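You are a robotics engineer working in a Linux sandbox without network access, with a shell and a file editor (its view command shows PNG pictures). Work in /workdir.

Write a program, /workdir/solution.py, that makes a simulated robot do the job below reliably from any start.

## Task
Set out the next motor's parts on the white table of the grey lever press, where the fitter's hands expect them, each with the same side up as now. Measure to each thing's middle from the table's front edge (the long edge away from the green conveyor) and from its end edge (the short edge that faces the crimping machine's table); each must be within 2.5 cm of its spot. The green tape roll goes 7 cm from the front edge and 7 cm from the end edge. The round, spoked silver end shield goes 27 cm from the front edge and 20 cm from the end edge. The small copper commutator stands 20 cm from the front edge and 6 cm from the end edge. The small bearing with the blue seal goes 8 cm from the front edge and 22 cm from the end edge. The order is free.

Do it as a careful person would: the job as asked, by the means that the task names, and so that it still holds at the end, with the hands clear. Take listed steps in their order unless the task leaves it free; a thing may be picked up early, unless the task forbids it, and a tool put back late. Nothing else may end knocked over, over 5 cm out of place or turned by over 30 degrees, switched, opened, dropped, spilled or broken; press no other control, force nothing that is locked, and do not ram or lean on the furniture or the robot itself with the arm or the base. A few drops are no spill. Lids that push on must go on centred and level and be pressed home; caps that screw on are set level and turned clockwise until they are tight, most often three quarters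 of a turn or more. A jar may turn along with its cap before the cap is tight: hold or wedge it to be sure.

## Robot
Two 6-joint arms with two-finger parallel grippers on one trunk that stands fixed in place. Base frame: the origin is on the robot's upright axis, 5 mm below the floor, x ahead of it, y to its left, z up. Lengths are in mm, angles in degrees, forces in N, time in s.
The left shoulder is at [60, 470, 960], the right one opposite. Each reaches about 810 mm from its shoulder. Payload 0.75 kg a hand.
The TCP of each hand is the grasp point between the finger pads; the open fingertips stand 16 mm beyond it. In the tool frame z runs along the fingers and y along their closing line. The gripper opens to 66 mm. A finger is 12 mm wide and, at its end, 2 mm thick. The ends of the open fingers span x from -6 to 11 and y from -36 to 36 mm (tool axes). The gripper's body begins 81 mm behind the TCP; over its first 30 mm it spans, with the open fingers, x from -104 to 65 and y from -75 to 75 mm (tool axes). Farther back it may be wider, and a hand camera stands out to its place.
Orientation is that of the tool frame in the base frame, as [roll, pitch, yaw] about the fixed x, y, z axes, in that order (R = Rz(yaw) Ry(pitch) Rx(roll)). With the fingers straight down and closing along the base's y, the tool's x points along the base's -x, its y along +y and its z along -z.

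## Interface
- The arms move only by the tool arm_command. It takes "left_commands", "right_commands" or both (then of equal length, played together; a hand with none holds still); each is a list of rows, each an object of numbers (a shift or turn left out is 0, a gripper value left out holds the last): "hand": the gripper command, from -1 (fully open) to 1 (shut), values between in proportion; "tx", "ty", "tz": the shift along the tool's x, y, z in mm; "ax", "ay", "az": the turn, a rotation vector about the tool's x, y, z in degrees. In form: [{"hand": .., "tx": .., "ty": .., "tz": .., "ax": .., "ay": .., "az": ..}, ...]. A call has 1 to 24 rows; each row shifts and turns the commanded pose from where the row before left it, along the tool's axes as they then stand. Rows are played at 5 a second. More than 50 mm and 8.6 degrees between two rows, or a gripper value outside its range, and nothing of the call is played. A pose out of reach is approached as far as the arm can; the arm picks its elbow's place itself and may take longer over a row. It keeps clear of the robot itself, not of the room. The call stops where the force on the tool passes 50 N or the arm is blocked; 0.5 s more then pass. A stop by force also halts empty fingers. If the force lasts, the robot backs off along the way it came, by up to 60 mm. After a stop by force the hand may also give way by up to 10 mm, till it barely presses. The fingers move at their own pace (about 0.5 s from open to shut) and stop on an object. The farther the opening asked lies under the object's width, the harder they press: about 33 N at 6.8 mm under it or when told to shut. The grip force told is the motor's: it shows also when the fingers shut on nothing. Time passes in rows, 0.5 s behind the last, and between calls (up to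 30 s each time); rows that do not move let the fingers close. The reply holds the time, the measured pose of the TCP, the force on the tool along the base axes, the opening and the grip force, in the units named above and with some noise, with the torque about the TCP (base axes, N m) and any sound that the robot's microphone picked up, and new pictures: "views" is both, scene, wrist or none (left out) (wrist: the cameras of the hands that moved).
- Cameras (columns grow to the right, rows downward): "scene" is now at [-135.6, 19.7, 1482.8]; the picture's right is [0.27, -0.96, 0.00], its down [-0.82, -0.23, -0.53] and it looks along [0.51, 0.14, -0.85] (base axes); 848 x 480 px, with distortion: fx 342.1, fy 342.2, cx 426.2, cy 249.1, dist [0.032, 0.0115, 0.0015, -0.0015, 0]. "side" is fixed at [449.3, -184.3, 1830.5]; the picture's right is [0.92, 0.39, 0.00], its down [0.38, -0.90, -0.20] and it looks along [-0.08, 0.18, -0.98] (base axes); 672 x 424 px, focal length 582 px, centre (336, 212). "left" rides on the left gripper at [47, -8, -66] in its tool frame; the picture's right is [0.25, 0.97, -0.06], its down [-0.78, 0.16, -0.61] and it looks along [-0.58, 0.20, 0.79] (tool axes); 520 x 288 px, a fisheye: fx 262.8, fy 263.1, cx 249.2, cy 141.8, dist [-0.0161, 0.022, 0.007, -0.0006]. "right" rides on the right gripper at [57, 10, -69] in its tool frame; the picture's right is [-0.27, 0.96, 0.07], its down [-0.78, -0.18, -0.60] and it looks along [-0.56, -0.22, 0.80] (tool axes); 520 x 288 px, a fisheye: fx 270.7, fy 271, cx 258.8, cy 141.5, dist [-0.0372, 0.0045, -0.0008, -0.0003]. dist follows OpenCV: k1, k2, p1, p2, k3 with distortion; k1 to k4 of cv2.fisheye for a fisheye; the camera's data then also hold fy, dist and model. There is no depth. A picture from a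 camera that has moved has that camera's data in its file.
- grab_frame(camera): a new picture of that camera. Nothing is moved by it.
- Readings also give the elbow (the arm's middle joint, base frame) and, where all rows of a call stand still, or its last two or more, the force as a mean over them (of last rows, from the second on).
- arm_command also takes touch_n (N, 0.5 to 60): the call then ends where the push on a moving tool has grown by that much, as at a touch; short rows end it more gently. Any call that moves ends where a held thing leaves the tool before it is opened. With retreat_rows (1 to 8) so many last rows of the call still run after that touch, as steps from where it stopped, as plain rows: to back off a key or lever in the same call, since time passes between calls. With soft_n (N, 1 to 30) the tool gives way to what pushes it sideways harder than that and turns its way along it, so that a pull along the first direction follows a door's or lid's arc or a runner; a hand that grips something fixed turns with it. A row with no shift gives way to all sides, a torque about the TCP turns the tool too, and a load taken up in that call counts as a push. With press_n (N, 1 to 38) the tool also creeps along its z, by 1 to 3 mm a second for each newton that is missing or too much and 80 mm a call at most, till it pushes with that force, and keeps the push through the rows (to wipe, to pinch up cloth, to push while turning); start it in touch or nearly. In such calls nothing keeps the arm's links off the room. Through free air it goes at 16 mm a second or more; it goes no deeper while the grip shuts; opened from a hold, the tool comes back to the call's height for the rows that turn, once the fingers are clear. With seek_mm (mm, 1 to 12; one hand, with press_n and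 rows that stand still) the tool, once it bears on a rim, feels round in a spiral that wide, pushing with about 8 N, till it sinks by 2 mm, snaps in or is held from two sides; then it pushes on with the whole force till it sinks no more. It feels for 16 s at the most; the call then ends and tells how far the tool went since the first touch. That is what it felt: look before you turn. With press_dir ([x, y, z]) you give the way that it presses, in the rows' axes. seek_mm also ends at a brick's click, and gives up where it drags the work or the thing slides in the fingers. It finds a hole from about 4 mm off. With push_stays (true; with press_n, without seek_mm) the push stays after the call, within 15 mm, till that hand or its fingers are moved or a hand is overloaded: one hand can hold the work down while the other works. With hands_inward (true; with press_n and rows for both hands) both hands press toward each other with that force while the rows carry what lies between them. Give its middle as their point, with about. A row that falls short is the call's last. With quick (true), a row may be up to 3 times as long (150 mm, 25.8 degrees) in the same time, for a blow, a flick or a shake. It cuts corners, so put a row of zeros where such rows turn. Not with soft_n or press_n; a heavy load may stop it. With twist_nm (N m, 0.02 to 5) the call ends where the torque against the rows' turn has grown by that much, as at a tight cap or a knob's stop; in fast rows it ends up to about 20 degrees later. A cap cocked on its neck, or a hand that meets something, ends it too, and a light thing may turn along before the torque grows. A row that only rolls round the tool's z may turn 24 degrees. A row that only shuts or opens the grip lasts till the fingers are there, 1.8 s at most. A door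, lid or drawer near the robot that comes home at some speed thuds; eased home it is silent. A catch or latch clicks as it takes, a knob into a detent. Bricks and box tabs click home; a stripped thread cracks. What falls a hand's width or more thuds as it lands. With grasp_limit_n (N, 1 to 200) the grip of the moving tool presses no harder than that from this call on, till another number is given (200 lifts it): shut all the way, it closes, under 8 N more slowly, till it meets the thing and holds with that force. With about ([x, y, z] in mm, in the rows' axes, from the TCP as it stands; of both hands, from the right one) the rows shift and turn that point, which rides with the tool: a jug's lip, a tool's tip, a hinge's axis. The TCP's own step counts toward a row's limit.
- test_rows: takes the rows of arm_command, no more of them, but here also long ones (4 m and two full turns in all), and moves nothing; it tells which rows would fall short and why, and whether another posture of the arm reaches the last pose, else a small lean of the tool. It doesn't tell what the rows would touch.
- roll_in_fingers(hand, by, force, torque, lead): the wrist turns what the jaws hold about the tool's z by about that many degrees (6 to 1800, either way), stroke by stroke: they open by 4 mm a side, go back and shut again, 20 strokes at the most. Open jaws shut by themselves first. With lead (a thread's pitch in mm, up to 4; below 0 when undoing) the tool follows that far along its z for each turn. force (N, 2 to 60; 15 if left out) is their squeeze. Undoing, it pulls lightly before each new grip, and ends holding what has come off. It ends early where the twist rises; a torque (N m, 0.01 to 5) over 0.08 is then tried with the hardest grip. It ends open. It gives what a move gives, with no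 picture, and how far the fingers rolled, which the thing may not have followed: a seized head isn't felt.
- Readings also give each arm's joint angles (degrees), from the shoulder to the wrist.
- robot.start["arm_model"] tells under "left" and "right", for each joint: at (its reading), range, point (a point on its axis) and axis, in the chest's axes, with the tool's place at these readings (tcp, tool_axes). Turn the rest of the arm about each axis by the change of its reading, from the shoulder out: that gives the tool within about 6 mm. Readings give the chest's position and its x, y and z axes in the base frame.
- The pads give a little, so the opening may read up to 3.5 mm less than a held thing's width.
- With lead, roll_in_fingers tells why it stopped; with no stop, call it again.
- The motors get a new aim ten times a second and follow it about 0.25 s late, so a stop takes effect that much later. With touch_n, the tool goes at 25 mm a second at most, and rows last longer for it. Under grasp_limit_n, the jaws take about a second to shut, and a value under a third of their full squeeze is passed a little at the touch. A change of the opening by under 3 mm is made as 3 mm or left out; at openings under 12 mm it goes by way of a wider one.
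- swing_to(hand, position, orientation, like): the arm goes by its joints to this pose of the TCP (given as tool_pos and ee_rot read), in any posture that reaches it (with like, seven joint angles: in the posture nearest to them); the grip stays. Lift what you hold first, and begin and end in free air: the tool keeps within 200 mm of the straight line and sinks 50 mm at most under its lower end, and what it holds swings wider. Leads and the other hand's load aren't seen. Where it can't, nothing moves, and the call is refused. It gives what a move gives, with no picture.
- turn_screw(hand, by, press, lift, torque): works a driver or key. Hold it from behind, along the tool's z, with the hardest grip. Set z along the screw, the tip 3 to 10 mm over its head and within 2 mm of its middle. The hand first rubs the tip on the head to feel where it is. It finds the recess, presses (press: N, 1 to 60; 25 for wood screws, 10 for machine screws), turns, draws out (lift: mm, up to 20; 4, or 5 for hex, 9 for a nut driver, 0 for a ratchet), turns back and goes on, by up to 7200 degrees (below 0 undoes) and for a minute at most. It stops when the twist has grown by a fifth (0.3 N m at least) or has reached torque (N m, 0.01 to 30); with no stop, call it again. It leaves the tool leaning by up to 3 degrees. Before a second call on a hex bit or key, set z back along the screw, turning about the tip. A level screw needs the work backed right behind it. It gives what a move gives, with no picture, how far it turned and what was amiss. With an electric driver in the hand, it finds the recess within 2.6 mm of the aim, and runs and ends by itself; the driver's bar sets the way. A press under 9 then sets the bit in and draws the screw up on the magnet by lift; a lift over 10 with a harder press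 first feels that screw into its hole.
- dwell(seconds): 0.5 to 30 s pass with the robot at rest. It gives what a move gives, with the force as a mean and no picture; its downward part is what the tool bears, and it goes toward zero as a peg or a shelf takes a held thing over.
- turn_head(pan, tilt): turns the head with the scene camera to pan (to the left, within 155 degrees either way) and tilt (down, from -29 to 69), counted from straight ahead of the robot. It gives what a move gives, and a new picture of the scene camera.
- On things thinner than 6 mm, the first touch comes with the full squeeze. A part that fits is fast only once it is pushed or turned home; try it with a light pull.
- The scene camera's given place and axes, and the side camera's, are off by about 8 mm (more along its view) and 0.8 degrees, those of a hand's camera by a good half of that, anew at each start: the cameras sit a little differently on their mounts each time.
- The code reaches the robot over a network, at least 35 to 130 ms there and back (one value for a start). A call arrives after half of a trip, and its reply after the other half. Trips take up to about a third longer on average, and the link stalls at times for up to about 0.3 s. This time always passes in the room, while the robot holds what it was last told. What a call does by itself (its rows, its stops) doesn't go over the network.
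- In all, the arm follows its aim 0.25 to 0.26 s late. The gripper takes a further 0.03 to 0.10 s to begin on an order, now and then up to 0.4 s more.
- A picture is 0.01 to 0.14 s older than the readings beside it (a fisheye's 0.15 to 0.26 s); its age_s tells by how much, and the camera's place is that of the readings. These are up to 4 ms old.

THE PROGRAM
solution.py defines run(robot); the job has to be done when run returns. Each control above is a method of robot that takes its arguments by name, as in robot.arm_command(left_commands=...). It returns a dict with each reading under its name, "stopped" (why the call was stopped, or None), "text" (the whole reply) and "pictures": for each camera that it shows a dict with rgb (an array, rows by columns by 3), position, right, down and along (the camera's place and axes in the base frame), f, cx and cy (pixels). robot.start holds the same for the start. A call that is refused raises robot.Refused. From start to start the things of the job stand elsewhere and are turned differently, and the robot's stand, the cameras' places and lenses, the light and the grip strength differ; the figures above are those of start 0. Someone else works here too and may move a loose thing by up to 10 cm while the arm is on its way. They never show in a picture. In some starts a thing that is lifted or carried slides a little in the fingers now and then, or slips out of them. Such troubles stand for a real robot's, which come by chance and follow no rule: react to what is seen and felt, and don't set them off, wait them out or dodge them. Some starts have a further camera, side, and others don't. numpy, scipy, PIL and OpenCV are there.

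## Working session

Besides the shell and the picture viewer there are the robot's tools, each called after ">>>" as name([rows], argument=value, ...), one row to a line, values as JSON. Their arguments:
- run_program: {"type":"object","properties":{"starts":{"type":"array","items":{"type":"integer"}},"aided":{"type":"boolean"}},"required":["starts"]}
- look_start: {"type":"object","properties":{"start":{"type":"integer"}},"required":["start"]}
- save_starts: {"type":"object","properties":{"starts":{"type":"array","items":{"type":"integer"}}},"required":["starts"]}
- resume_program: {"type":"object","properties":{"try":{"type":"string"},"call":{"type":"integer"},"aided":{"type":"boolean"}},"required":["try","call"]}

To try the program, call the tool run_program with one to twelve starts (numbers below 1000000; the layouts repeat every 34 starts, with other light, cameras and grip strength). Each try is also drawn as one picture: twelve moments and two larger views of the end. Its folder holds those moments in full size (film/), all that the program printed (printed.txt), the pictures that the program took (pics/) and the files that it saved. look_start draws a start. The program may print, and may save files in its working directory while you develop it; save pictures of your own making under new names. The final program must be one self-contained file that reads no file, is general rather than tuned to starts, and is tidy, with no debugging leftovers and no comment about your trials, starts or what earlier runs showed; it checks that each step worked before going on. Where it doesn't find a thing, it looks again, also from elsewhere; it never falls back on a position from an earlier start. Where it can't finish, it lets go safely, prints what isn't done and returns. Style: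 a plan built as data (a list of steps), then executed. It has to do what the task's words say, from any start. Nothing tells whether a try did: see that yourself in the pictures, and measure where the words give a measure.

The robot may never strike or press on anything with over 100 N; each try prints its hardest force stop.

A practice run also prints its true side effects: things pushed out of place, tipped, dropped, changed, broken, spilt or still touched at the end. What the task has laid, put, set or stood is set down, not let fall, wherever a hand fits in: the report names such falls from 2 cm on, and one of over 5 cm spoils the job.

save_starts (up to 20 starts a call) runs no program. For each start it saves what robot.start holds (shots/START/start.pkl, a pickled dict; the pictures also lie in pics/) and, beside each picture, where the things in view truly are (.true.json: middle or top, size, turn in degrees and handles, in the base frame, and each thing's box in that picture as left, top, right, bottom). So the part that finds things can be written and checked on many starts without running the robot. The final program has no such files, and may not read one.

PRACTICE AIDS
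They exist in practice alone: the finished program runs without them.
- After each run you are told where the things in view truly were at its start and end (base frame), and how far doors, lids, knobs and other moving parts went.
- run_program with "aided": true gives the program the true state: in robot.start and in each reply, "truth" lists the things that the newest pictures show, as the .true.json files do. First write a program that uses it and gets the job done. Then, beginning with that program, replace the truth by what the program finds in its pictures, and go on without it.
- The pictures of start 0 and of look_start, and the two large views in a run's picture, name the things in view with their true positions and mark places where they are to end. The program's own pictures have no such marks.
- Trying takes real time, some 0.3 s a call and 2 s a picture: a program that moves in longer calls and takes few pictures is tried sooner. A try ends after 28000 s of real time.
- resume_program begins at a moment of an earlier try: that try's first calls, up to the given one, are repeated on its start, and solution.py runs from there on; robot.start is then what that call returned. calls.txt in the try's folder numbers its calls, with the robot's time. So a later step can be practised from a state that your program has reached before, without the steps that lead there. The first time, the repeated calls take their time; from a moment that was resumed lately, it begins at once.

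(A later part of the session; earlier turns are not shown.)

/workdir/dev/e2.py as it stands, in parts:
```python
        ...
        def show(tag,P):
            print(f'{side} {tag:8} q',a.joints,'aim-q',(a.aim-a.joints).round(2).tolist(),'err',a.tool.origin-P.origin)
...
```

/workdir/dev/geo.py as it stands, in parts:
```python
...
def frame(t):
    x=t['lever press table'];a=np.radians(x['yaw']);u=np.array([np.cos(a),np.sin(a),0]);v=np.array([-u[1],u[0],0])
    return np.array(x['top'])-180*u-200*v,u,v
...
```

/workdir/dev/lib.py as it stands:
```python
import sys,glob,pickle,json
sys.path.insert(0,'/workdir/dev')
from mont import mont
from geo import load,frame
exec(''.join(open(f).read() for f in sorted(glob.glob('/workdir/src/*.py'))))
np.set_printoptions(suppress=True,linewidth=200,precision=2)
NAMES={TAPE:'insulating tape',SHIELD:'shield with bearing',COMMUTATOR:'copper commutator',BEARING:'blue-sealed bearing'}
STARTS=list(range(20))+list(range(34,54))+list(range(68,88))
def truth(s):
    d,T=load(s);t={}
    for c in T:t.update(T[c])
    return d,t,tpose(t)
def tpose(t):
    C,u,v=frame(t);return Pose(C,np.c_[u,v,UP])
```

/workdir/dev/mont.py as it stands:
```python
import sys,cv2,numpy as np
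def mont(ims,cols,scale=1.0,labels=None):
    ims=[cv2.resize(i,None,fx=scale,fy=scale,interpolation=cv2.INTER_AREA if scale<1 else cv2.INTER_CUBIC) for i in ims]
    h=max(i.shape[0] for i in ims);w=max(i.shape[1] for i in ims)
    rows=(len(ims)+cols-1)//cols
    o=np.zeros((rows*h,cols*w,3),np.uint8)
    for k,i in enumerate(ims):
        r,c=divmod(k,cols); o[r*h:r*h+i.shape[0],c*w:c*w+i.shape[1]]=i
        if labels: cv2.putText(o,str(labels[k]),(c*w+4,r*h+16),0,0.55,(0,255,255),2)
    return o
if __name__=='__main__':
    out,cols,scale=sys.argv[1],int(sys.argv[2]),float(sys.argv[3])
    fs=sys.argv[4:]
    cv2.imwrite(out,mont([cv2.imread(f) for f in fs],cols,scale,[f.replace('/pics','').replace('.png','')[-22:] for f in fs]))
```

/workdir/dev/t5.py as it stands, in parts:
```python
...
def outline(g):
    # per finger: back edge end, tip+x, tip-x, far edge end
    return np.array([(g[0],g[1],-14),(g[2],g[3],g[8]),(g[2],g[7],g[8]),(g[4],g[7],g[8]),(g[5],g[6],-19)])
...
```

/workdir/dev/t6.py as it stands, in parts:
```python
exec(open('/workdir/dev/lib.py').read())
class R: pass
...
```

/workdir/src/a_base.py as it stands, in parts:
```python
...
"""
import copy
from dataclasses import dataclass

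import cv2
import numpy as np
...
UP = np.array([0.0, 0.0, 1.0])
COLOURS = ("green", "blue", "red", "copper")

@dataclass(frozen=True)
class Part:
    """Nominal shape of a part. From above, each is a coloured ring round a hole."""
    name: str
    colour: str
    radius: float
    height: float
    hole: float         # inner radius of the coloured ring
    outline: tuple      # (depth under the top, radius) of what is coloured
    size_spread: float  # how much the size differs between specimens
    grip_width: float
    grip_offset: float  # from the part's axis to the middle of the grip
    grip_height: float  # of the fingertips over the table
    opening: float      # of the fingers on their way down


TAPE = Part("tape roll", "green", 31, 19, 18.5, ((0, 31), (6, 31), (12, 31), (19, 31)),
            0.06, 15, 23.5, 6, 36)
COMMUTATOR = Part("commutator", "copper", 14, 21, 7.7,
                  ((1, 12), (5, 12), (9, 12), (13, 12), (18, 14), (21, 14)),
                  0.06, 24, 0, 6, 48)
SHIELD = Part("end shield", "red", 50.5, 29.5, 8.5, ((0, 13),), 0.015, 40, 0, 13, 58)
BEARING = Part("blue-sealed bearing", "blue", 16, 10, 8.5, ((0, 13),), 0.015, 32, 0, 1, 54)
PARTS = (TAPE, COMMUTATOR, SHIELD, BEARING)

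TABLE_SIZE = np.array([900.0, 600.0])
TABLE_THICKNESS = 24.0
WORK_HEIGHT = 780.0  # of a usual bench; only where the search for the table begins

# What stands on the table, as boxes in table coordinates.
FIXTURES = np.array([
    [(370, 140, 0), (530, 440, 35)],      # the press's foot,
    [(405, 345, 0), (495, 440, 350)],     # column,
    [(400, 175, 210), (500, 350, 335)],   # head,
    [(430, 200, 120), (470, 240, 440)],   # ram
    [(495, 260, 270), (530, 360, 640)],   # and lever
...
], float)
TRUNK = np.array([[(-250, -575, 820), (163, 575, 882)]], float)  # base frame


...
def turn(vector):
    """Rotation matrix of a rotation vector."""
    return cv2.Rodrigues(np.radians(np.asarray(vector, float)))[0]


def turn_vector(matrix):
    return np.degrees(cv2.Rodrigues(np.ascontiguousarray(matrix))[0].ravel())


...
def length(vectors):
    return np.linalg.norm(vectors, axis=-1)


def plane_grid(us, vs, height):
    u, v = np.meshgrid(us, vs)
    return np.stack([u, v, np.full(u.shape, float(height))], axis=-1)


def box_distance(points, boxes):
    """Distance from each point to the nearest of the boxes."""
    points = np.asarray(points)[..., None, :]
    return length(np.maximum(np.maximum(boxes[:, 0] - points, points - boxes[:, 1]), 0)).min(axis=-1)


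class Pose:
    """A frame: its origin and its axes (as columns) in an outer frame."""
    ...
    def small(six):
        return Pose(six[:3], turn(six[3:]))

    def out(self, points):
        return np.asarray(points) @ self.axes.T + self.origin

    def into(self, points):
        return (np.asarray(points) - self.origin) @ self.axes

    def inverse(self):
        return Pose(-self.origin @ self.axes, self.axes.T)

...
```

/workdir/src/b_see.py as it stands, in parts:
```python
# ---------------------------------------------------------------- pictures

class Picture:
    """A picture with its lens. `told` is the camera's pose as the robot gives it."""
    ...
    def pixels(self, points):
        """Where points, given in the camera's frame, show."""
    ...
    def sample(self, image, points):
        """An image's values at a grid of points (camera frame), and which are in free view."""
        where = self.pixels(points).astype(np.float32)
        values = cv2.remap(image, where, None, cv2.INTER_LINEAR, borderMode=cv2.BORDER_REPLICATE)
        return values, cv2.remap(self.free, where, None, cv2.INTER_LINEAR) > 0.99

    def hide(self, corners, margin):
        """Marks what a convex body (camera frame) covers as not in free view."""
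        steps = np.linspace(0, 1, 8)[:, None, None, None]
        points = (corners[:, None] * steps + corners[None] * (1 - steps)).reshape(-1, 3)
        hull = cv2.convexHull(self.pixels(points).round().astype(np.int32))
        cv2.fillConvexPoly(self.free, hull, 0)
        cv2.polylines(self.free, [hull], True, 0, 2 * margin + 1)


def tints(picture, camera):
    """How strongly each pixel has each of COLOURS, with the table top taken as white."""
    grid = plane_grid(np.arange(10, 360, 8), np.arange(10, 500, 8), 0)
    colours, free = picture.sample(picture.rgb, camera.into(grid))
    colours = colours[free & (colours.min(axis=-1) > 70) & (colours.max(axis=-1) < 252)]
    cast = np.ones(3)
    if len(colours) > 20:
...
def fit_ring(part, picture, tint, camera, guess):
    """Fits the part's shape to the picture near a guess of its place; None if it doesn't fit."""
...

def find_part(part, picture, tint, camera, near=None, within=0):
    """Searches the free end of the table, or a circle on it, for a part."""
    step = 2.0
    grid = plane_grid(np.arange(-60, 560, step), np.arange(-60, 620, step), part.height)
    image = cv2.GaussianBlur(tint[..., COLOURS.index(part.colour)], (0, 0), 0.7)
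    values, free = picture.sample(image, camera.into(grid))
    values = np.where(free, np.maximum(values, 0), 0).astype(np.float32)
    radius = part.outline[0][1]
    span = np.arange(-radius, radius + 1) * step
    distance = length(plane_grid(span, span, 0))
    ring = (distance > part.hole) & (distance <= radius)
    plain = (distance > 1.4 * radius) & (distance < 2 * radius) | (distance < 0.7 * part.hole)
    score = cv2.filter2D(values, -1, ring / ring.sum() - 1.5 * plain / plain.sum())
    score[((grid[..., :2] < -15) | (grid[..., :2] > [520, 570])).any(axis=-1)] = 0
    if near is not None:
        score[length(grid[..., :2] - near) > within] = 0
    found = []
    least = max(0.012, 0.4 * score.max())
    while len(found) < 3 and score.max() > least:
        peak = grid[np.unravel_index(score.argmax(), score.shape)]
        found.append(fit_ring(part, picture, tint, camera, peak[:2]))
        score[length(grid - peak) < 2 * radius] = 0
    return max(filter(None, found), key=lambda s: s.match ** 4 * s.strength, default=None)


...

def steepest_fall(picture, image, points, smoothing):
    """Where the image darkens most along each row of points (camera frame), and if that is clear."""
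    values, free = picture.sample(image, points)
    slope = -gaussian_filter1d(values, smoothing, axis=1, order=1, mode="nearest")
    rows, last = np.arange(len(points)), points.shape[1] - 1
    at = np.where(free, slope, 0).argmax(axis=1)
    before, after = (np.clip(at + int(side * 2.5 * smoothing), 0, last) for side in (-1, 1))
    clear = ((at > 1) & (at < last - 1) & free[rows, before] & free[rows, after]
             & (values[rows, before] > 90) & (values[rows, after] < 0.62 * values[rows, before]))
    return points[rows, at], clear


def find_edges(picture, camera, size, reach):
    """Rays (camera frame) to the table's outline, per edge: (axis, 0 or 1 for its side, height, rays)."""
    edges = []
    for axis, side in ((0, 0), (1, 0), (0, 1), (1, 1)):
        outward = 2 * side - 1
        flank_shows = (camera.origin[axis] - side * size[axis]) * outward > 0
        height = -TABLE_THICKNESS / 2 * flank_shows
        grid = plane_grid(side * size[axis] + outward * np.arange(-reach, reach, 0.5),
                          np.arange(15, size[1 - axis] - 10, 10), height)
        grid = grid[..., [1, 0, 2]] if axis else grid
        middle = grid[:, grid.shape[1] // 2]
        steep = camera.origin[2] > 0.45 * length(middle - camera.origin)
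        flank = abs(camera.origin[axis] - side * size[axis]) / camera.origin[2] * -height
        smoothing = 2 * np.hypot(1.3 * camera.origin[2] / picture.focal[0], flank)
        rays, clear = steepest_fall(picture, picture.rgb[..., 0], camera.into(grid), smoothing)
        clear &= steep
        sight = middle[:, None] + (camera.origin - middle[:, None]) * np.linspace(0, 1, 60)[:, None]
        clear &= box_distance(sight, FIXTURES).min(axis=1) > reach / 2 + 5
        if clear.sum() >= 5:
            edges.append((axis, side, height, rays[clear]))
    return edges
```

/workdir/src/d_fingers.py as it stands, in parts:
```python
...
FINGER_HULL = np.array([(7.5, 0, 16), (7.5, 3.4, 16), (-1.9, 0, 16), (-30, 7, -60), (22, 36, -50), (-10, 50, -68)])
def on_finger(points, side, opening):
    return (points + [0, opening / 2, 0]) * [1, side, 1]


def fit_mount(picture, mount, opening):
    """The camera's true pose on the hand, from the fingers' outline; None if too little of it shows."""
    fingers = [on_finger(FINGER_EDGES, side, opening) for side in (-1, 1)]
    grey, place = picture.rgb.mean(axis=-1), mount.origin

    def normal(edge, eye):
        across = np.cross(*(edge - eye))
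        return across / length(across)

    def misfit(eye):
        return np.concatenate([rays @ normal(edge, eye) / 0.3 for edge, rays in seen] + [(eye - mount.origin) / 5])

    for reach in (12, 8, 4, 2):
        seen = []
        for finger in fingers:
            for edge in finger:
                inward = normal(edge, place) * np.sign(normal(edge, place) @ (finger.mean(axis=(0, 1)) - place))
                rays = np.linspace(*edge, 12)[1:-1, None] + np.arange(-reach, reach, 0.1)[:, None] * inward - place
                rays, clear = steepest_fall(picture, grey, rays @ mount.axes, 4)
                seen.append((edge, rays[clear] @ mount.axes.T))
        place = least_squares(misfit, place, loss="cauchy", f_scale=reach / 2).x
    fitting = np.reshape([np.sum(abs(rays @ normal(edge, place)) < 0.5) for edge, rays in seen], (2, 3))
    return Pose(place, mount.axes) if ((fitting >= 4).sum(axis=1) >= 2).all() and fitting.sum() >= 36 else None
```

View /workdir/dev/m1.png

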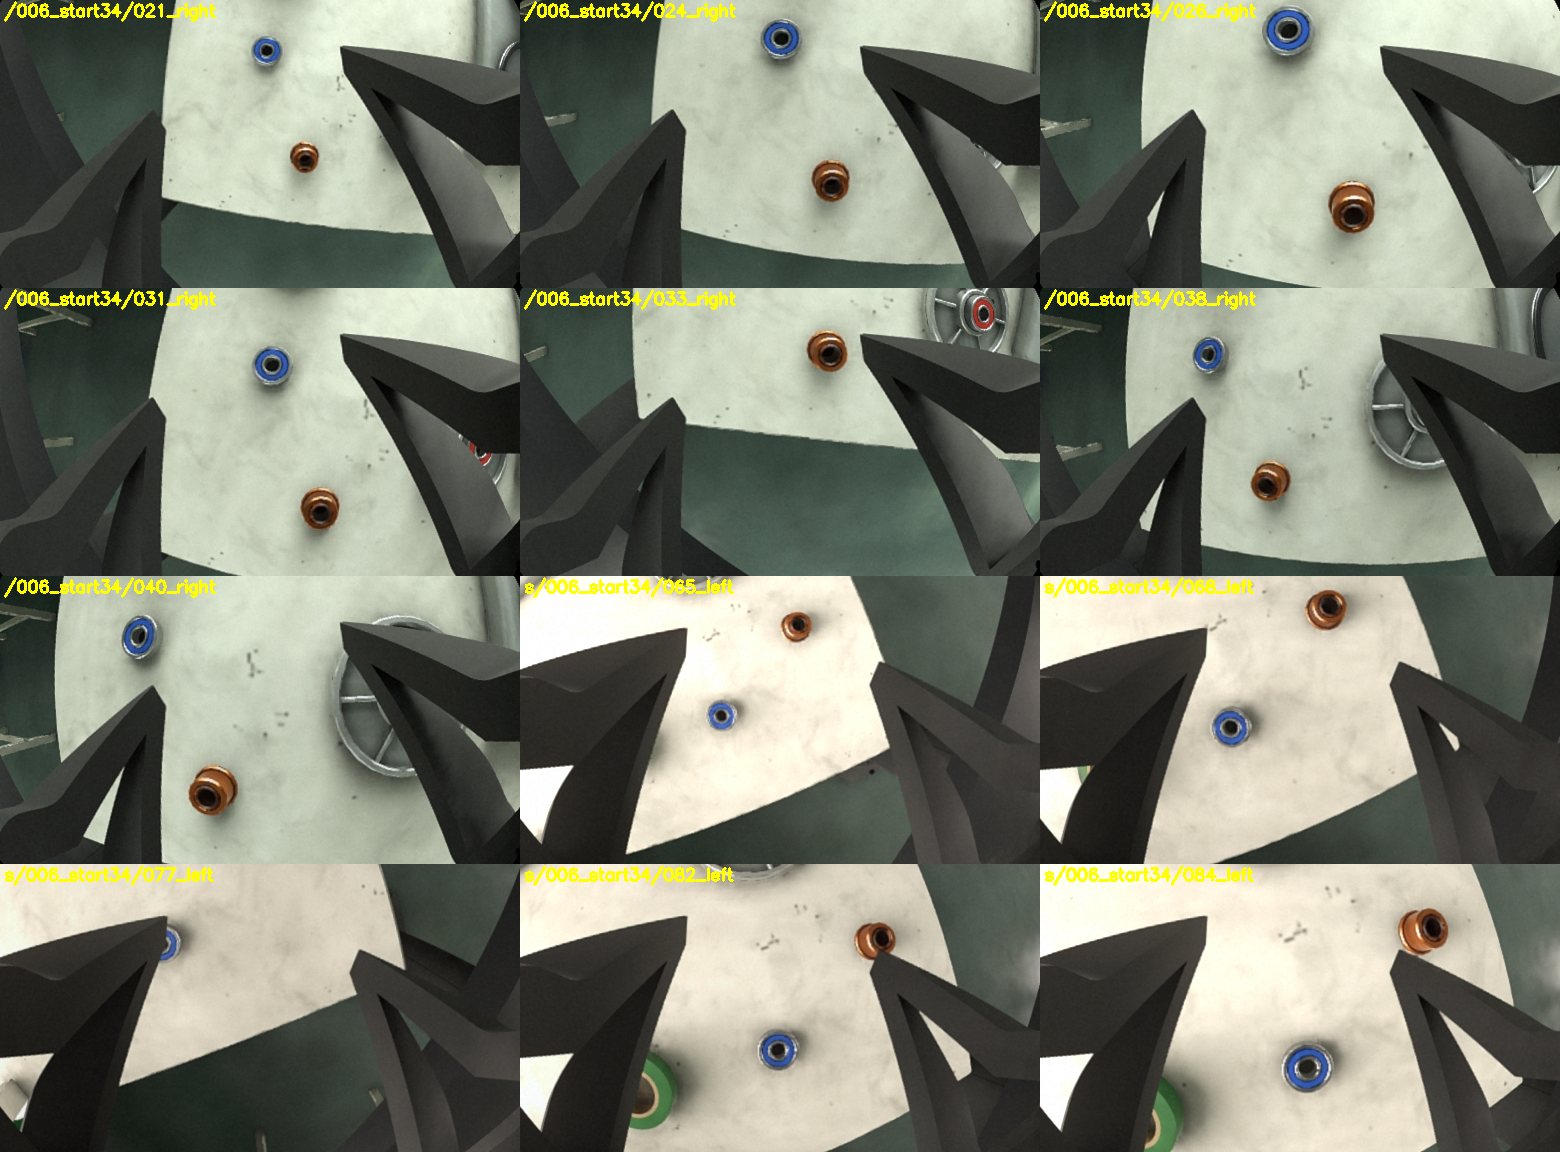

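View /workdir/runs/006_start34/pics/089_scene.png

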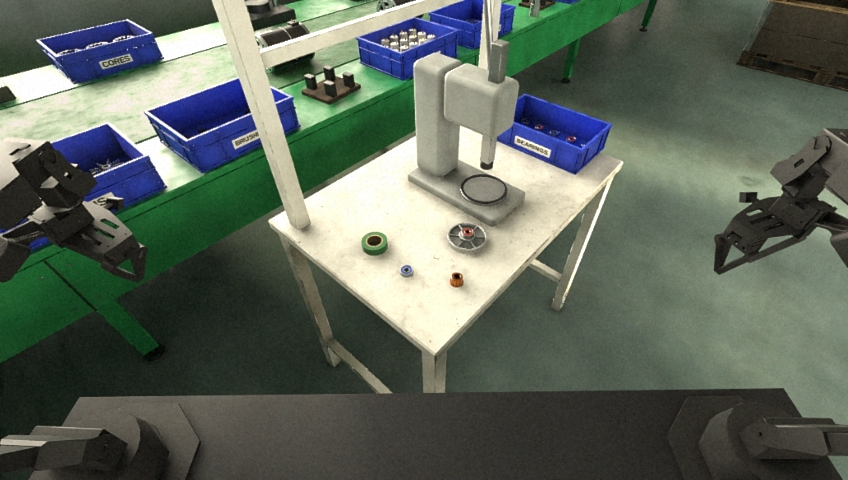

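```bash
cd /workdir; python3 - <<'EOF'
import re
s=open('src/a_base.py').read()
s=s.replace('''import copy
from dataclasses import dataclass
''','''import copy
from dataclasses import dataclass, replace
from itertools import product
''')
a=s.index('@dataclass(frozen=True)\nclass Part');b=s.index('TABLE_SIZE =')
s=s[:a]+'''@dataclass(frozen=True)
class Part:
    """A part, its spot and its nominal shape. From above, each shows a coloured ring."""
    name: str
    spot: tuple         # (u, v) where it is to stand
    radius: float
    height: float
    size_spread: float  # how much the size differs between specimens
    colour: str
    hole: float         # inner radius of the coloured ring
    outline: tuple      # (depth under the top, radius) of what is coloured
    grip_width: float
    grip_offset: float  # from the part's axis to the middle of the grip
    grip_band: tuple    # the heights between which the fingers hold it
    opening: float      # of the fingers on their way down
    best_tilt: float    # of the fingers, from upright


TAPE = Part("tape roll", (70, 70), radius=31, height=19, size_spread=0.06,
            colour="green", hole=19.1, outline=((0, 32), (6, 32), (12, 32), (19, 32)),
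            grip_width=16, grip_offset=23, grip_band=(6, 19), opening=36, best_tilt=0)
COMMUTATOR = Part("commutator", (60, 200), radius=14, height=21, size_spread=0.06,
                  colour="copper", hole=7.7, outline=((1, 12), (5, 12), (9, 12), (13, 12), (18, 14), (21, 14)),
                  grip_width=24, grip_offset=0, grip_band=(6, 19), opening=50, best_tilt=15)
SHIELD = Part("end shield", (200, 270), radius=50.5, height=29.5, size_spread=0.015,
              colour="red", hole=8.3, outline=((0, 12.7),),
              grip_width=41, grip_offset=0, grip_band=(11, 20), opening=62, best_tilt=0)
BEARING = Part("blue-sealed bearing", (220, 80), radius=16, height=10, size_spread=0.015,
               colour="blue", hole=8.3, outline=((0, 12.7),),
               grip_width=32, grip_offset=0, grip_band=(0, 10), opening=54, best_tilt=10)
PARTS = (TAPE, COMMUTATOR, SHIELD, BEARING)

'''+s[b:]
s=s.replace('''TRUNK = np.array([[(-250, -575, 820), (163, 575, 882)]], float)  # base frame
''','''
# The robot's trunk and the feet of its arms, as boxes in the base frame.
TRUNK = np.array([[(-250, -575, 820), (163, 575, 882)],
                  [(-30, 380, 880), (150, 560, 960)],
                  [(-30, -560, 880), (150, -380, 960)]], float)


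class Setback(Exception):
    """A step did not work out, so the rest of the plan no longer holds."""
''')
open('src/a_base.py','w').write(s)

s=open('src/b_see.py').read()
a=s.index('def find_part(');b=s.index('def steepest_fall')
s=s[:a]+'''def find_part(part, picture, tint, camera, possible):
    """Searches the free end of the table for a part, at the places that `possible` allows."""
    step = 2.0
    grid = plane_grid(np.arange(-60, 560, step), np.arange(-60, 620, step), part.height)
    image = cv2.GaussianBlur(tint[..., COLOURS.index(part.colour)], (0, 0), 0.7)
    values, free = picture.sample(image, camera.into(grid))
    values = np.where(free, np.maximum(values, 0), 0).astype(np.float32)
    radius = part.outline[0][1]
    span = np.arange(-round(radius), round(radius) + 1) * step
    distance = length(plane_grid(span, span, 0))
    ring = (distance > part.hole) & (distance <= radius)
    plain = (distance > 1.4 * radius) & (distance < 2 * radius) | (distance < 0.7 * part.hole)
    score = cv2.filter2D(values, -1, ring / ring.sum() - 1.5 * plain / plain.sum())
    score *= ((grid[..., :2] > -5) & (grid[..., :2] < [520, 570])).all(axis=-1) & possible(grid[..., :2])
    score *= camera.origin[2] - part.height > 0.5 * length(grid - camera.origin)
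    found = []
    least = max(0.012, 0.4 * score.max())
    while len(found) < 3 and score.max() > least:
        peak = grid[np.unravel_index(score.argmax(), score.shape)]
        found.append(fit_ring(part, picture, tint, camera, peak[:2]))
        score[length(grid - peak) < 2 * radius] = 0
    return max(filter(None, found), key=lambda s: s.match ** 4 * s.strength, default=None)


def find_table(picture):
    """The rough pose of the white table in the base frame; None if it doesn't show."""
    step, (long, short) = 15.0, TABLE_SIZE
    span = np.arange(-1400, 1400, step)
    flat = plane_grid(span, span, WORK_HEIGHT)
    pale = picture.rgb.min(axis=-1)
    values, free = picture.sample(pale, picture.told.into(flat))
    white = np.percentile(values[free & (length(flat[..., :2]) < 1000)], 93)
    light = np.clip(pale / white * 4 - 2.2, -1, 1)
    light[picture.rgb[..., 2] > 1.4 * picture.rgb[..., :2].max(axis=-1)] = 0  # a blue bin may stand anywhere
    size = np.round(TABLE_SIZE / step).astype(int)
    best = (0.25 * size.prod(), None)
    for yaw in range(0, 180, 2):
        axes = turn(UP * yaw)
        values = np.multiply(*picture.sample(light, picture.told.into(flat @ axes.T)))
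        inner, outer = (cv2.boxFilter(values, -1, tuple(size + rim), normalize=False) for rim in (0, 6))
        score = np.where(length(flat[..., :2]) < 1100, inner - 2 * (outer - inner), 0)
        if score.max() > best[0]:
            middle = flat[np.unravel_index(score.argmax(), score.shape)] - [step / 2, step / 2, 0]
            best = (score.max(), Pose(axes @ middle, axes))
    if best[1] is None:
        return None

    def green_behind(table):
        strip = plane_grid(np.arange(-300, long, 20), np.arange(short + 40, short + 340, 20), 0)
        colours, free = picture.sample(picture.rgb, picture.told.into(table.out(strip)))
        return np.sum(free & (colours[..., 1] > 1.6 * colours[..., ::2].max(axis=-1)))

    corner = Pose([-long / 2, -short / 2, 0], np.eye(3))
    return max((best[1] @ Pose.small([0, 0, 0, 0, 0, half]) @ corner for half in (0, 180)), key=green_behind)


'''+s[b:s.index('def find_edges')]+'''def straight_run(points, axis, tolerance):
    """The ends of the straight line that most of the points follow; None if there is none."""
    along, across = points[:, 1 - axis], points[:, axis]
    first, second = np.triu_indices(len(points), 3)
    slopes = (across[second] - across[first]) / (along[second] - along[first])
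    near = abs(across[first, None] + slopes[:, None] * (along - along[first, None]) - across) < tolerance
    on_line = max(near, key=np.sum, default=np.zeros(0))
    if on_line.sum() < max(8, 0.6 * len(points)):
        return None
    ends = points[on_line][[0, -1]]
    ends[:, axis] = np.polyval(np.polyfit(along[on_line], across[on_line], 1), ends[:, 1 - axis])
    return ends


def find_edge(picture, camera, axis, side, obstacle_distance):
    """Two points (camera frame) on the table's outline at the near (0) or far (1) side of an axis."""
    outward, line = 2 * side - 1, side * TABLE_SIZE[axis]
    beyond = max((camera.origin[axis] - line) * outward, 0)
    pixel = camera.origin[2] / picture.focal[0]
    grid = plane_grid(line + outward * np.arange(-45, 45, 0.5), np.arange(15, TABLE_SIZE[1 - axis] - 10, 8),
                      -TABLE_THICKNESS / 2 if beyond else 0)
    grid = grid[..., [1, 0, 2]] if axis else grid
    smoothing = 2 * np.hypot(1.3 * pixel, beyond / camera.origin[2] * TABLE_THICKNESS / 2)
    points, clear = steepest_fall(picture, picture.rgb[..., 0], camera.into(grid), smoothing)
    points = camera.out(points[clear])
    sight_lines = np.linspace(points, camera.origin, 50)
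    steep = camera.origin[2] > 0.45 * length(points - camera.origin)
    ends = straight_run(points[steep & (obstacle_distance(sight_lines).min(axis=0) > 15)], axis, 0.7 + pixel)
    return None if ends is None else camera.into(ends)


'''
s=s.replace('''        cv2.polylines(self.free, [hull], True, 0, 2 * margin + 1)
''','''        cv2.polylines(self.free, [hull], True, 0, 2 * margin + 1)

    def hide_robot(self, arms):
        """Marks the trunk and the arms in a picture that is taken from above them."""
        for box in TRUNK:
            self.hide(self.told.into(list(product(*box.T))), 6)
        for *centre, radius in np.vstack([arm.balls(arm.joints, arm.opening) for arm in arms]):
            self.hide(self.told.into(centre) + radius * np.vstack([np.eye(3), -np.eye(3)]), 12)
''')
open('src/b_see.py','w').write(s)
EOF
cat > src/c_arm.py <<'EOF'
# ---------------------------------------------------------------- arms

FULL_OPENING = 66.0
TIP = np.array([2.7, 0.0, 16.0])  # middle of the fingers' ends, tool frame
TIP_HALF_WIDTH = 4.7
STILL = {"tz": 0.0}

# The gripper's body as balls (x, y, z, radius) in the tool frame.
GRIPPER = np.array([(0, y, -96, 28) for y in (-56, -28, 0, 28, 56)]
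                   + [(52, -12, -70, 22), (52, 12, -70, 22), (30, 0, -88, 20), (-45, 0, -135, 28),
                      (-88, 0, -122, 35), (0, 0, -135, 40), (0, 0, -170, 40)], float)


def finger_balls(opening):
    """Both fingers as balls (x, y, z, radius) in the tool frame."""
    return np.array([(TIP[0] + x * (3 + back / 8), side * (opening / 2 + thick), TIP[2] - back, thick)
                     for back, thick in ((2, 2), (9, 3.5), (17, 5), (27, 7.5), (40, 11), (58, 15), (78, 19))
                     for x in (-1, 1) for side in (-1, 1)])


class Arm:
    """One arm, driven in joint space. Its aim leads each joint by that joint's sag and friction."""

    def __init__(self, robot, side):
        self.robot, self.side = robot, side
        model = robot.start["arm_model"][side]
        points = np.array(model["point"])
        self.shoulder = points[1] + robot.start["chest position"]
        self.links = length(np.diff([points[1], points[3], points[5], model["tcp"]], axis=0))
        self.mirror = np.array([-1, 1, 1, -1, 1, -1]) if side == "left" else np.ones(6)
        upper = turn(-UP * model["at"][0] * self.mirror[0]) @ (points[3] - points[1])
        self.crook = np.degrees(np.arctan2(upper[0], upper[2])) - model["at"][1]
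        self.limits = np.delete(model["range"], 2, axis=0) + [4, -4]
        self.limits[4, 0] = 10
        self.read(robot.start)
        self.mount = self.tool.inverse() @ Picture(robot.start["pictures"][side]).told
        self.lead = np.zeros(6)
        self.aim = self.joints + self.sag(self.joints)

    def read(self, reply):
        roll, pitch, yaw = reply[self.side + "_ee_rot"]
        axes = turn([0, 0, yaw]) @ turn([0, pitch, 0]) @ turn([roll, 0, 0])
        self.tool = Pose(reply[self.side + "_tool_pos"], axes)
        self.joints = np.delete(reply[self.side + "_joint angles"], 2) * self.mirror
        self.opening = reply[self.side + "_width"]

    def chain(self, joints):
        """The elbow's place, the wrist's place and the tool's pose at these joint angles."""
        waist = turn(UP * joints[0])
        elbow = self.shoulder + self.links[0] * (waist @ turn([0, joints[1] + self.crook, 0]))[:, 2]
        forearm = waist @ turn([0, joints[1] + joints[2], 0])
        wrist = elbow + self.links[1] * forearm[:, 2]
        axes = forearm @ turn(UP * joints[3]) @ turn([0, joints[4], 0]) @ turn(UP * joints[5])
        return elbow, wrist, Pose(wrist + self.links[2] * axes[:, 2], axes)

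    def solve(self, tool, short):
        """Joint angles for a pose of the tool, which may fall so far short of it; else None."""
        x, y, z = tool.origin - self.links[2] * tool.axes[:, 2] - self.shoulder
        span, (upper, lower) = length([x, y, z]), self.links[:2]
        longest = upper + lower - 2
        if not 80 < span < longest + short:
            return None
        span = min(span, longest)
        lift = np.arctan2(np.hypot(x, y), z) - np.arccos((span ** 2 + upper ** 2 - lower ** 2) / (2 * span * upper))
        bend = np.arccos((span ** 2 - upper ** 2 - lower ** 2) / (2 * upper * lower))
        first = np.degrees([np.arctan2(y, x), lift, bend]) + [0, -self.crook, self.crook]
        rest = (turn(UP * first[0]) @ turn([0, first[1] + first[2], 0])).T @ tool.axes
        joints = np.r_[first, np.degrees([np.arctan2(rest[1, 2], rest[0, 2]), np.arccos(min(rest[2, 2], 1)),
                                          np.arctan2(rest[2, 1], -rest[2, 0])])]
        return joints if ((joints > self.limits[:, 0]) & (joints < self.limits[:, 1])).all() else None

    def balls(self, joints, opening):
        """Links, gripper and fingers as balls (x, y, z, radius) in the base frame."""
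        elbow, wrist, tool = self.chain(joints)
        links = np.vstack([np.linspace(self.shoulder, elbow, 7)[2:], np.linspace(elbow, wrist, 8)[1:]])
        hand = np.vstack([GRIPPER, finger_balls(opening)])
        return np.vstack([np.c_[links, np.full(len(links), 48.0)], np.c_[tool.out(hand[:, :3]), hand[:, 3]]])

    def sag(self, joints):
        upper, forearm = np.sin(np.radians(joints[1] + np.array([self.crook, joints[2]])))
        return -np.array([0, 1.31 * upper + 0.68 * forearm, 0.4 * forearm, 0, 0, 0])

    def friction(self, joints):
        return np.array([0.14, 0.44 + 0.46 * abs(self.sag(joints)[1]), 0.48, 0.13, 0.22, 0.13])

    def command(self, rows):
        """Plays the rows; raises Setback where the robot stops them."""
        for first in range(0, len(rows), 24):
            reply = self.robot.arm_command(**{self.side + "_commands": rows[first:first + 24]})
            self.read(reply)
            if reply["stopped"]:
                self.lead = np.zeros(6)
                self.aim = self.joints + self.sag(self.joints)
                raise Setback(f"the {self.side} arm stopped: {reply['stopped']}")

    def set_fingers(self, *openings):
        self.command([{"hand": float(np.clip(1 - 2 * opening / FULL_OPENING, -1, 1))} for opening in openings]
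                     + [STILL])

    def rows_between(self, start, end):
        """The fewest rows that take the aim from one set of joint angles to another."""
        for count in range(1, 100):
            poses = [self.chain(joints)[2] for joints in np.linspace(start, end, count + 1)]
            steps = [a.inverse() @ b for a, b in zip(poses, poses[1:])]
            steps = np.array([np.r_[s.origin, turn_vector(s.axes)] for s in steps])
            if length(steps[:, :3]).max() < 40 and length(steps[:, 3:]).max() < 8.4:
                break
        return [dict(zip(("tx", "ty", "tz", "ax", "ay", "az"), step.tolist())) for step in steps]

    def follow(self, path, free=True):
        """Moves through a list of joint angles. In free air, what is left over corrects the aim."""
        rows, last = [], self.joints
        for joints in path:
            friction = self.friction(joints)
            self.lead = np.clip(self.lead + 8 * (joints - last), -friction, friction)
            aim = joints + self.sag(joints) + self.lead
            rows += self.rows_between(self.aim, aim)
            self.aim, last = aim, joints
        self.command(rows + [STILL, STILL])
        if free:
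            self.aim += 0.6 * (self.joints - last)


EOF
cat > src/e_bench.py <<'EOF'
# ---------------------------------------------------------------- what is known

OVERVIEW_ERROR = np.array([8, 8, 12, 0.8, 0.8, 0.8])
HAND_ERROR = np.array([4, 4, 3, 2.2, 2.2, 2.2])    # of a hand's readings in any posture
HAND_DRIFT = np.array([3, 3, 2.5, 1.4, 1.4, 1.4])  # and what changes with the posture


class Belief:
    """A joint normal distribution of named groups of unknowns."""

    def __init__(self, priors):
        means, spreads = zip(*(np.broadcast_arrays(*prior) for prior in priors.values()))
        self.mean = np.concatenate(means).astype(float)
        self.covariance = np.diag(np.concatenate(spreads) ** 2.0)
        self.index = dict(zip(priors, np.split(np.arange(len(self.mean)), np.cumsum([len(m) for m in means]))))

    def __getitem__(self, name):
        return self.mean[self.index[name]]

    def faded(self, name, keep, mean, spread):
        """Keeps only a share of what is known of one group; the given prior makes up the rest."""
        new, at = copy.deepcopy(self), self.index[name]
        new.mean[at] = keep * self[name] + (1 - keep) * np.asarray(mean)
        new.covariance[at] *= keep
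        new.covariance[:, at] *= keep
        new.covariance[at, at] += (1 - keep ** 2) * spread ** 2
        return new

    def given(self, misfit):
        """The belief after a measurement (misfit in standard deviations); None if the two disagree."""
        root, new = np.linalg.cholesky(self.covariance), copy.copy(self)

        def residuals(shift):
            new.mean = self.mean + root @ shift
            return np.r_[shift, misfit(new)]

        fit = least_squares(residuals, np.zeros(len(root)), method="lm", ftol=1e-3)
        new.mean = self.mean + root @ fit.x
        new.covariance = root @ np.linalg.solve(fit.jac.T @ fit.jac, root.T)
        return new if fit.cost < 10 else None

    @property
    def table(self):
        return Pose(self["table"][:3], turn(UP * self["table"][3]))

    def hand_error(self, side):
        error = self[side, "error"] + self[side, "drift"]
        return error[:3], turn(error[3:])

    def true_tool(self, side, reading):
        """Where a tool that reads so truly is, in table coordinates."""
        shift, twist = self.hand_error(side)
        return self.table.inverse() @ Pose(reading.origin + shift, reading.axes @ twist)

    def reading_for(self, side, tool):
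        """What a tool reads when it truly is at a pose in table coordinates."""
        (shift, twist), tool = self.hand_error(side), self.table @ tool
        return Pose(tool.origin - shift, tool.axes @ twist.T)


class Bench:
    """The table, the parts on it and the errors of cameras and hands, as the pictures tell them."""

    def __init__(self, table, arms):
        self.arms = {arm.side: arm for arm in arms}
        priors = {"table": (np.r_[table.origin, turn_vector(table.axes)[2]], [50, 50, 20, 5]),
                  "size": (TABLE_SIZE, 0.007 * TABLE_SIZE),
                  "flanks": ([-TABLE_THICKNESS / 2] * 2, TABLE_THICKNESS / 3),
                  "scene": (0, OVERVIEW_ERROR), "side": (0, OVERVIEW_ERROR)}
        for side in self.arms:
            priors |= {(side, "error"): (0, HAND_ERROR), (side, "drift"): (0, HAND_DRIFT),
                       (side, "mount"): (0, [5, 5, 5])}
        for part in PARTS:
            priors |= {(part, "place"): (0, [500, 500]), (part, "scale"): ([1], part.size_spread)}
        self.belief = Belief(priors)
        self.postures = {arm.side: arm.joints for arm in arms}
        self.located = set()  # parts whose place is known
        self.gauged = set()   # hands whose camera has been measured against their fingers

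    @property
    def places(self):
        return {part: self.belief[part, "place"] for part in PARTS if part in self.located}

    def radius(self, part):
        return part.radius * self.belief[part, "scale"][0]

    def expect(self, part, place, spread):
        self.belief = self.belief.faded((part, "place"), 0, place, spread)

    def distance(self, points, places):
        """From points in table coordinates to the nearest fixture, trunk or part at `places`."""
        gaps = [box_distance(points, FIXTURES), box_distance(self.belief.table.out(points), TRUNK)]
        for part, place in places.items():
            beside = length(points[..., :2] - place) - self.radius(part)
            gaps.append(np.hypot(np.maximum(beside, 0), np.maximum(points[..., 2] - part.height, 0)))
        return np.min(gaps, axis=0)

    def observe(self, name, picture):
        """Takes in a picture of the named camera and returns the parts that it shows."""
        if name in self.arms:
            camera = self.hand_camera(self.arms[name], picture)
        else:
            camera = self.overview_camera(name, picture)
        for side, axis in product((0, 1), (0, 1)):
            self.observe_edge(picture, camera, axis, side)
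        tint = tints(picture, camera(self.belief))
        return {part for part in sorted(PARTS, key=lambda p: -p.radius)
                if self.observe_part(picture, camera, tint, part)}

    def overview_camera(self, name, picture):
        """Masks the robot; returns the camera's pose on the table as a function of the belief."""
        picture.hide_robot(self.arms.values())
        self.belief = self.belief.faded(name, 0.995, 0, OVERVIEW_ERROR)
        return lambda belief: belief.table.inverse() @ picture.told @ Pose.small(belief[name])

    def hand_camera(self, arm, picture):
        """Masks the fingers; returns the camera's pose on the table as a function of the belief."""
        side, reading = arm.side, picture.told @ arm.mount.inverse()
        keep = np.exp(-(1 + length(arm.joints - self.postures[side])) / 60)
        self.belief = self.belief.faded((side, "drift"), keep, 0, HAND_DRIFT)
        self.postures[side] = arm.joints
        offset = mount_offset(picture, arm.mount, arm.opening)
        if offset is not None:
            self.belief = self.belief.given(lambda belief: belief[side, "mount"] - offset) or self.belief
            self.gauged.add(side)

        def mount(belief):
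            return Pose(arm.mount.origin + belief[side, "mount"], arm.mount.axes)

        for finger in (-1, 1):
            picture.hide(mount(self.belief).into(on_finger(FINGER_HULL, finger, arm.opening)),
                         4 if side in self.gauged else 20)
        return lambda belief: belief.true_tool(side, reading) @ mount(belief)

    def observe_edge(self, picture, camera, axis, side):
        eye = camera(self.belief)
        points = find_edge(picture, eye, axis, side, lambda sight: self.distance(sight, self.places))
        if points is None:
            return
        flank_shows = (eye.origin[axis] - side * TABLE_SIZE[axis]) * (2 * side - 1) > 0
        spread = 0.7 + 0.5 * length(points) / picture.focal[0]

        def misfit(belief):
            eye = camera(belief)
            rays = points @ eye.axes.T
            drop = belief["flanks"][axis] * flank_shows - eye.origin[2]
            return (eye.origin[axis] + rays[:, axis] / rays[:, 2] * drop - side * belief["size"][axis]) / spread

        self.belief = self.belief.given(misfit) or self.belief

    def observe_part(self, picture, camera, tint, part):
        def possible(points):
            allowed = [length(points - place) < 160 if other is part else length(points - place) > other.radius
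                       for other, place in self.places.items() if other.radius >= part.radius]
            return np.all(allowed, axis=0)

        sighting = find_part(part, picture, tint, camera(self.belief), possible)
        if sighting is None:
            return False
        distance = length(sighting.point)
        ray, pixel = sighting.point / distance, distance / picture.focal[0]
        across = (0.4 + 0.5 * pixel) / sighting.shown ** 3
        along = distance * (0.008 + 0.25 * pixel * (1 + pixel) / part.outline[0][1]) / sighting.shown ** 3

        def misfit(belief):
            scale = belief[part, "scale"]
            miss = camera(belief).into(np.r_[belief[part, "place"], part.height * scale]) - sighting.point * scale
            return np.r_[np.cross(miss, ray) / across, miss @ ray / along]

        unmoved = part in self.located and self.belief.given(misfit)
        guess = camera(self.belief).out(sighting.point)[:2]
        belief = unmoved or self.belief.faded((part, "place"), 0, guess, 200).given(misfit)
        if belief:
            self.belief = belief
            self.located.add(part)
        return bool(belief)


EOF
python3 - <<'EOF'
s=open('/workdir/src/d_fingers.py').read()
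s=s.replace('''def fit_mount(picture, mount, opening):
    """The camera's true pose on the hand, from the fingers' outline; None if too little of it shows."""''','''def mount_offset(picture, mount, opening):
    """How far the camera sits off its given mount, from the fingers' outline; None if too little shows."""''')
s=s.replace("return Pose(place, mount.axes) if","return place - mount.origin if")
open('/workdir/src/d_fingers.py','w').write(s)
EOF
cat > dev/t7.py <<'EOF'
exec(open('/workdir/dev/lib.py').read())
import time
class R: pass
E=[];F=[];P=[];t0=time.time();ims=[]
for s in STARTS:
    d,t,TP=truth(s);R.start=d;arms=[Arm(R,h) for h in('left','right')]
    pic=Picture(d['pictures']['scene']);pic.hide_robot(arms)
    T=find_table(pic)
    if T is None: print(s,'none');continue
    D=TP.inverse()@T;E.append(np.r_[D.origin[:2],turn_vector(D.axes)[2]])
    b=Bench(T,arms);seen=b.observe('scene',pic)
    D=TP.inverse()@b.belief.table;F.append(np.r_[D.origin,turn_vector(D.axes)[2]])
    pe={p.name[0]:(b.places[p]-TP.into(t[NAMES[p]]['centre'])[:2]).round(0).tolist() for p in seen}
    P+=list(pe.values())
    bad=length(E[-1][:2])>45 or abs(E[-1][2])>4 or length(F[-1][:2])>35 or any(length(x)>8 for x in pe.values())
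    if bad: print(s,E[-1],F[-1],pe)
    if bad or s in(0,5,8):
        im=(pic.rgb*(0.5+0.5*pic.free[...,None])+[60,0,0]*(1-pic.free[...,None])).clip(0,255).astype(np.uint8)[...,::-1].copy()
        for cam,col in((T.inverse()@pic.told,(0,255,255)),(b.belief.table.inverse()@pic.told@Pose.small(b.belief['scene']),(255,0,255))):
            c=np.array([(0,0,0),(900,0,0),(900,600,0),(0,600,0),(0,0,0)]);q=pic.pixels(cam.into(np.vstack([np.linspace(x,y,20) for x,y in zip(c,c[1:])])))
            cv2.polylines(im,[q.round().astype(np.int32)],False,col,1)
        cv2.putText(im,str(s),(10,30),0,1,(0,255,255),2);ims.append(im)
print(np.mean(E,0),np.std(E,0),np.mean(F,0),np.std(F,0),len(P),np.mean(P,0),np.std(P,0),(time.time()-t0)/60)
cv2.imwrite('dev/m1.png',mont(ims[:9],3,0.62))
EOF
python3 dev/t7.py
```

```text
0 [-10.62 -16.73   4.  ] [-18.49  14.53  -3.    -0.27] {'b': [6.0, -0.0], 'c': [8.0, -1.0], 't': [4.0, -0.0]}
3 [ -5.28 -26.09  -1.  ] [  5.52 -28.49   1.61  -0.67] {'b': [-0.0, 14.0], 'c': [-1.0, 16.0], 't': [-0.0, 11.0], 'e': [-3.0, 14.0]}
4 [ 14.3  -32.33   6.  ] [ 8.92 -9.88 -4.07  1.16] {'b': [5.0, 2.0], 'c': [5.0, 0.0], 't': [5.0, 4.0], 'e': [6.0, 1.0]}
5 [-262.13  111.69  -10.  ] [-268.     71.8    -6.12   -5.35] {'b': [255.0, -17.0], 'c': [266.0, -5.0], 't': [242.0, -20.0], 'e': [257.0, -7.0]}
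7 [  4.69 -12.43   4.  ] [ 6.14 18.93 -2.47  1.15] {'b': [-1.0, -6.0], 'c': [-2.0, -8.0], 't': [2.0, -5.0]}
9 [ -1.51 -12.22   6.  ] [ 1.27 31.91  0.88 -1.35] {'b': [9.0, 5.0], 'c': [13.0, 4.0], 't': [8.0, 9.0], 'e': [17.0, 10.0]}
10 [-24.07 -19.6    6.  ] [-28.    13.88   0.47  -1.48] {'b': [11.0, -4.0], 'c': [14.0, -1.0], 't': [13.0, -5.0], 'e': [9.0, -1.0]}
12 [52.69 19.88 -2.  ] [49.29 19.65 -5.37 -0.34] {'b': [-50.0, -3.0], 'c': [-50.0, -4.0], 'e': [-51.0, -2.0]}
14 [-26.92   5.18  -6.  ] [-15.76 -14.81   3.81  -0.3 ] {'b': [1.0, 4.0], 'c': [-1.0, 3.0], 't': [1.0, 4.0], 'e': [-1.0, 2.0]}
15 [ -2.78 -19.92   6.  ] [-10.    -5.76  -8.31   0.05] {'b': [4.0, 3.0], 'c': [3.0, 2.0], 't': [3.0, 4.0]}
16 [ 18.87 -43.47   9.  ] [ 8.78 -6.38  3.8   0.06] {'b': [4.0, 5.0], 'c': [3.0, 5.0], 't': [5.0, 5.0]}
17 [-28.99   3.98  -1.  ] [-29.34  -9.94  -0.82  -0.55] {'b': [18.0, 11.0], 'c': [17.0, 13.0], 't': [18.0, 10.0], 'e': [17.0, 12.0]}
19 [-71.47 -26.38   1.  ] [-74.91   8.14  -2.42  -1.25] {'b': [84.0, -3.0], 'c': [84.0, -5.0], 't': [82.0, -4.0]}
36 [  8.59 -36.42   8.  ] [-5.34 -4.48  5.73 -0.92] {'b': [4.0, 4.0], 'c': [3.0, 3.0], 't': [5.0, 3.0]}
38 [-54.14   4.58  -2.  ] [ -8.53  18.74 -19.82   0.14] {'b': [5.0, -5.0], 'c': [4.0, -7.0], 't': [5.0, -3.0], 'e': [5.0, -6.0]}
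40 [ 22.99 -70.82  12.  ] [  7.1  -71.21   4.16   1.47] {'b': [6.0, 62.0], 'c': [4.0, 61.0]}
41 [-3.71 -5.37  2.  ] [-6.91  8.11  3.1  -0.08] {'b': [4.0, -6.0], 'c': [3.0, -8.0], 'e': [5.0, -6.0]}
43 [565.07 -22.06  88.  ] [596.76   7.28  -1.78  89.13] {'b': [44.0, 306.0], 't': [173.0, 267.0]}
45 [ 14.99 -34.78   5.  ] [26.09  2.7   1.45  1.3 ] {'b': [1.0, -5.0]}
46 [36.65 -9.57 -2.  ] [33.06 -9.26 -4.54 -0.67] {'b': [-22.0, 2.0], 'c': [-22.0, 2.0], 't': [-21.0, 3.0], 'e': [-22.0, 3.0]}
48 [ 592.57 -330.85   88.  ] [ 611.27 -336.52    9.16   89.04] {'c': [245.0, 395.0]}
49 [ 43.01 -14.65  12.  ] [21.14 15.63 -5.76  0.11] {'b': [7.0, 12.0], 'c': [9.0, 4.0], 't': [17.0, 26.0]}
53 [-56.73 -11.12   1.  ] [-146.02   45.36    7.16  -14.02] {'b': [99.0, 24.0], 'c': [125.0, 24.0], 't': [77.0, 2.0]}
69 [-35.67 -42.47   6.  ] [-7.38  8.99 -3.11  2.6 ] {'b': [6.0, -0.0], 'c': [4.0, -3.0]}
72 [-15.53 -35.47   6.  ] [-1.8  -3.05 -1.58  0.37] {'b': [5.0, 2.0], 'c': [5.0, 1.0], 't': [5.0, 2.0], 'e': [5.0, 2.0]}
73 [  1.5 604.5 -90. ] [  2.4  606.34   2.07 -89.68] {'b': [281.0, -94.0], 'c': [231.0, 166.0], 't': [198.0, -268.0], 'e': [175.0, 19.0]}
77 [-4.25  4.7   2.  ] [10.46 35.95  0.18 -1.56] {'b': [7.0, 5.0], 'c': [12.0, 5.0], 't': [5.0, 7.0], 'e': [14.0, 12.0]}
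79 [-29.16 -39.43   5.  ] [-6.69 -5.42  7.06  0.58] {'b': [5.0, 3.0], 'c': [2.0, 3.0], 't': [5.0, 2.0]}
81 [ -9.89 -11.76   0.  ] [-1.88 -6.02  2.93 -0.48] {'b': [1.0, 11.0], 'c': [0.0, 9.0], 't': [1.0, 6.0], 'e': [-2.0, 11.0]}
82 [ 580.63 -333.19   90.  ] [ 579.26 -357.71   31.53   90.45] {'b': [382.0, -236.0], 'c': [273.0, 403.0]}
83 [-39.97 -20.24  -2.  ] [ -9.64 -22.91  -8.51  -0.33] {'b': [4.0, 11.0], 'c': [5.0, 12.0], 't': [3.0, 11.0], 'e': [4.0, 12.0]}
85 [-43.25 -10.74  -1.  ] [-56.59   8.82  -6.78  -3.  ] {'b': [26.0, 1.0], 't': [25.0, 2.0], 'e': [25.0, 6.0]}
87 [-30.05   8.63  -3.  ] [-18.77  18.5   12.76  -2.09] {'b': [2.0, -6.0], 'c': [1.0, -8.0], 't': [3.0, -7.0], 'e': [1.0, -6.0]}
[ 15.19 -10.85   4.57] [135.29 101.56  22.89] [17.34  4.41  0.43  2.47] [139.09 102.52   7.83  23.1 ] 195 [20.46  5.87] [62.5  58.02] 0.6056265830993652
```

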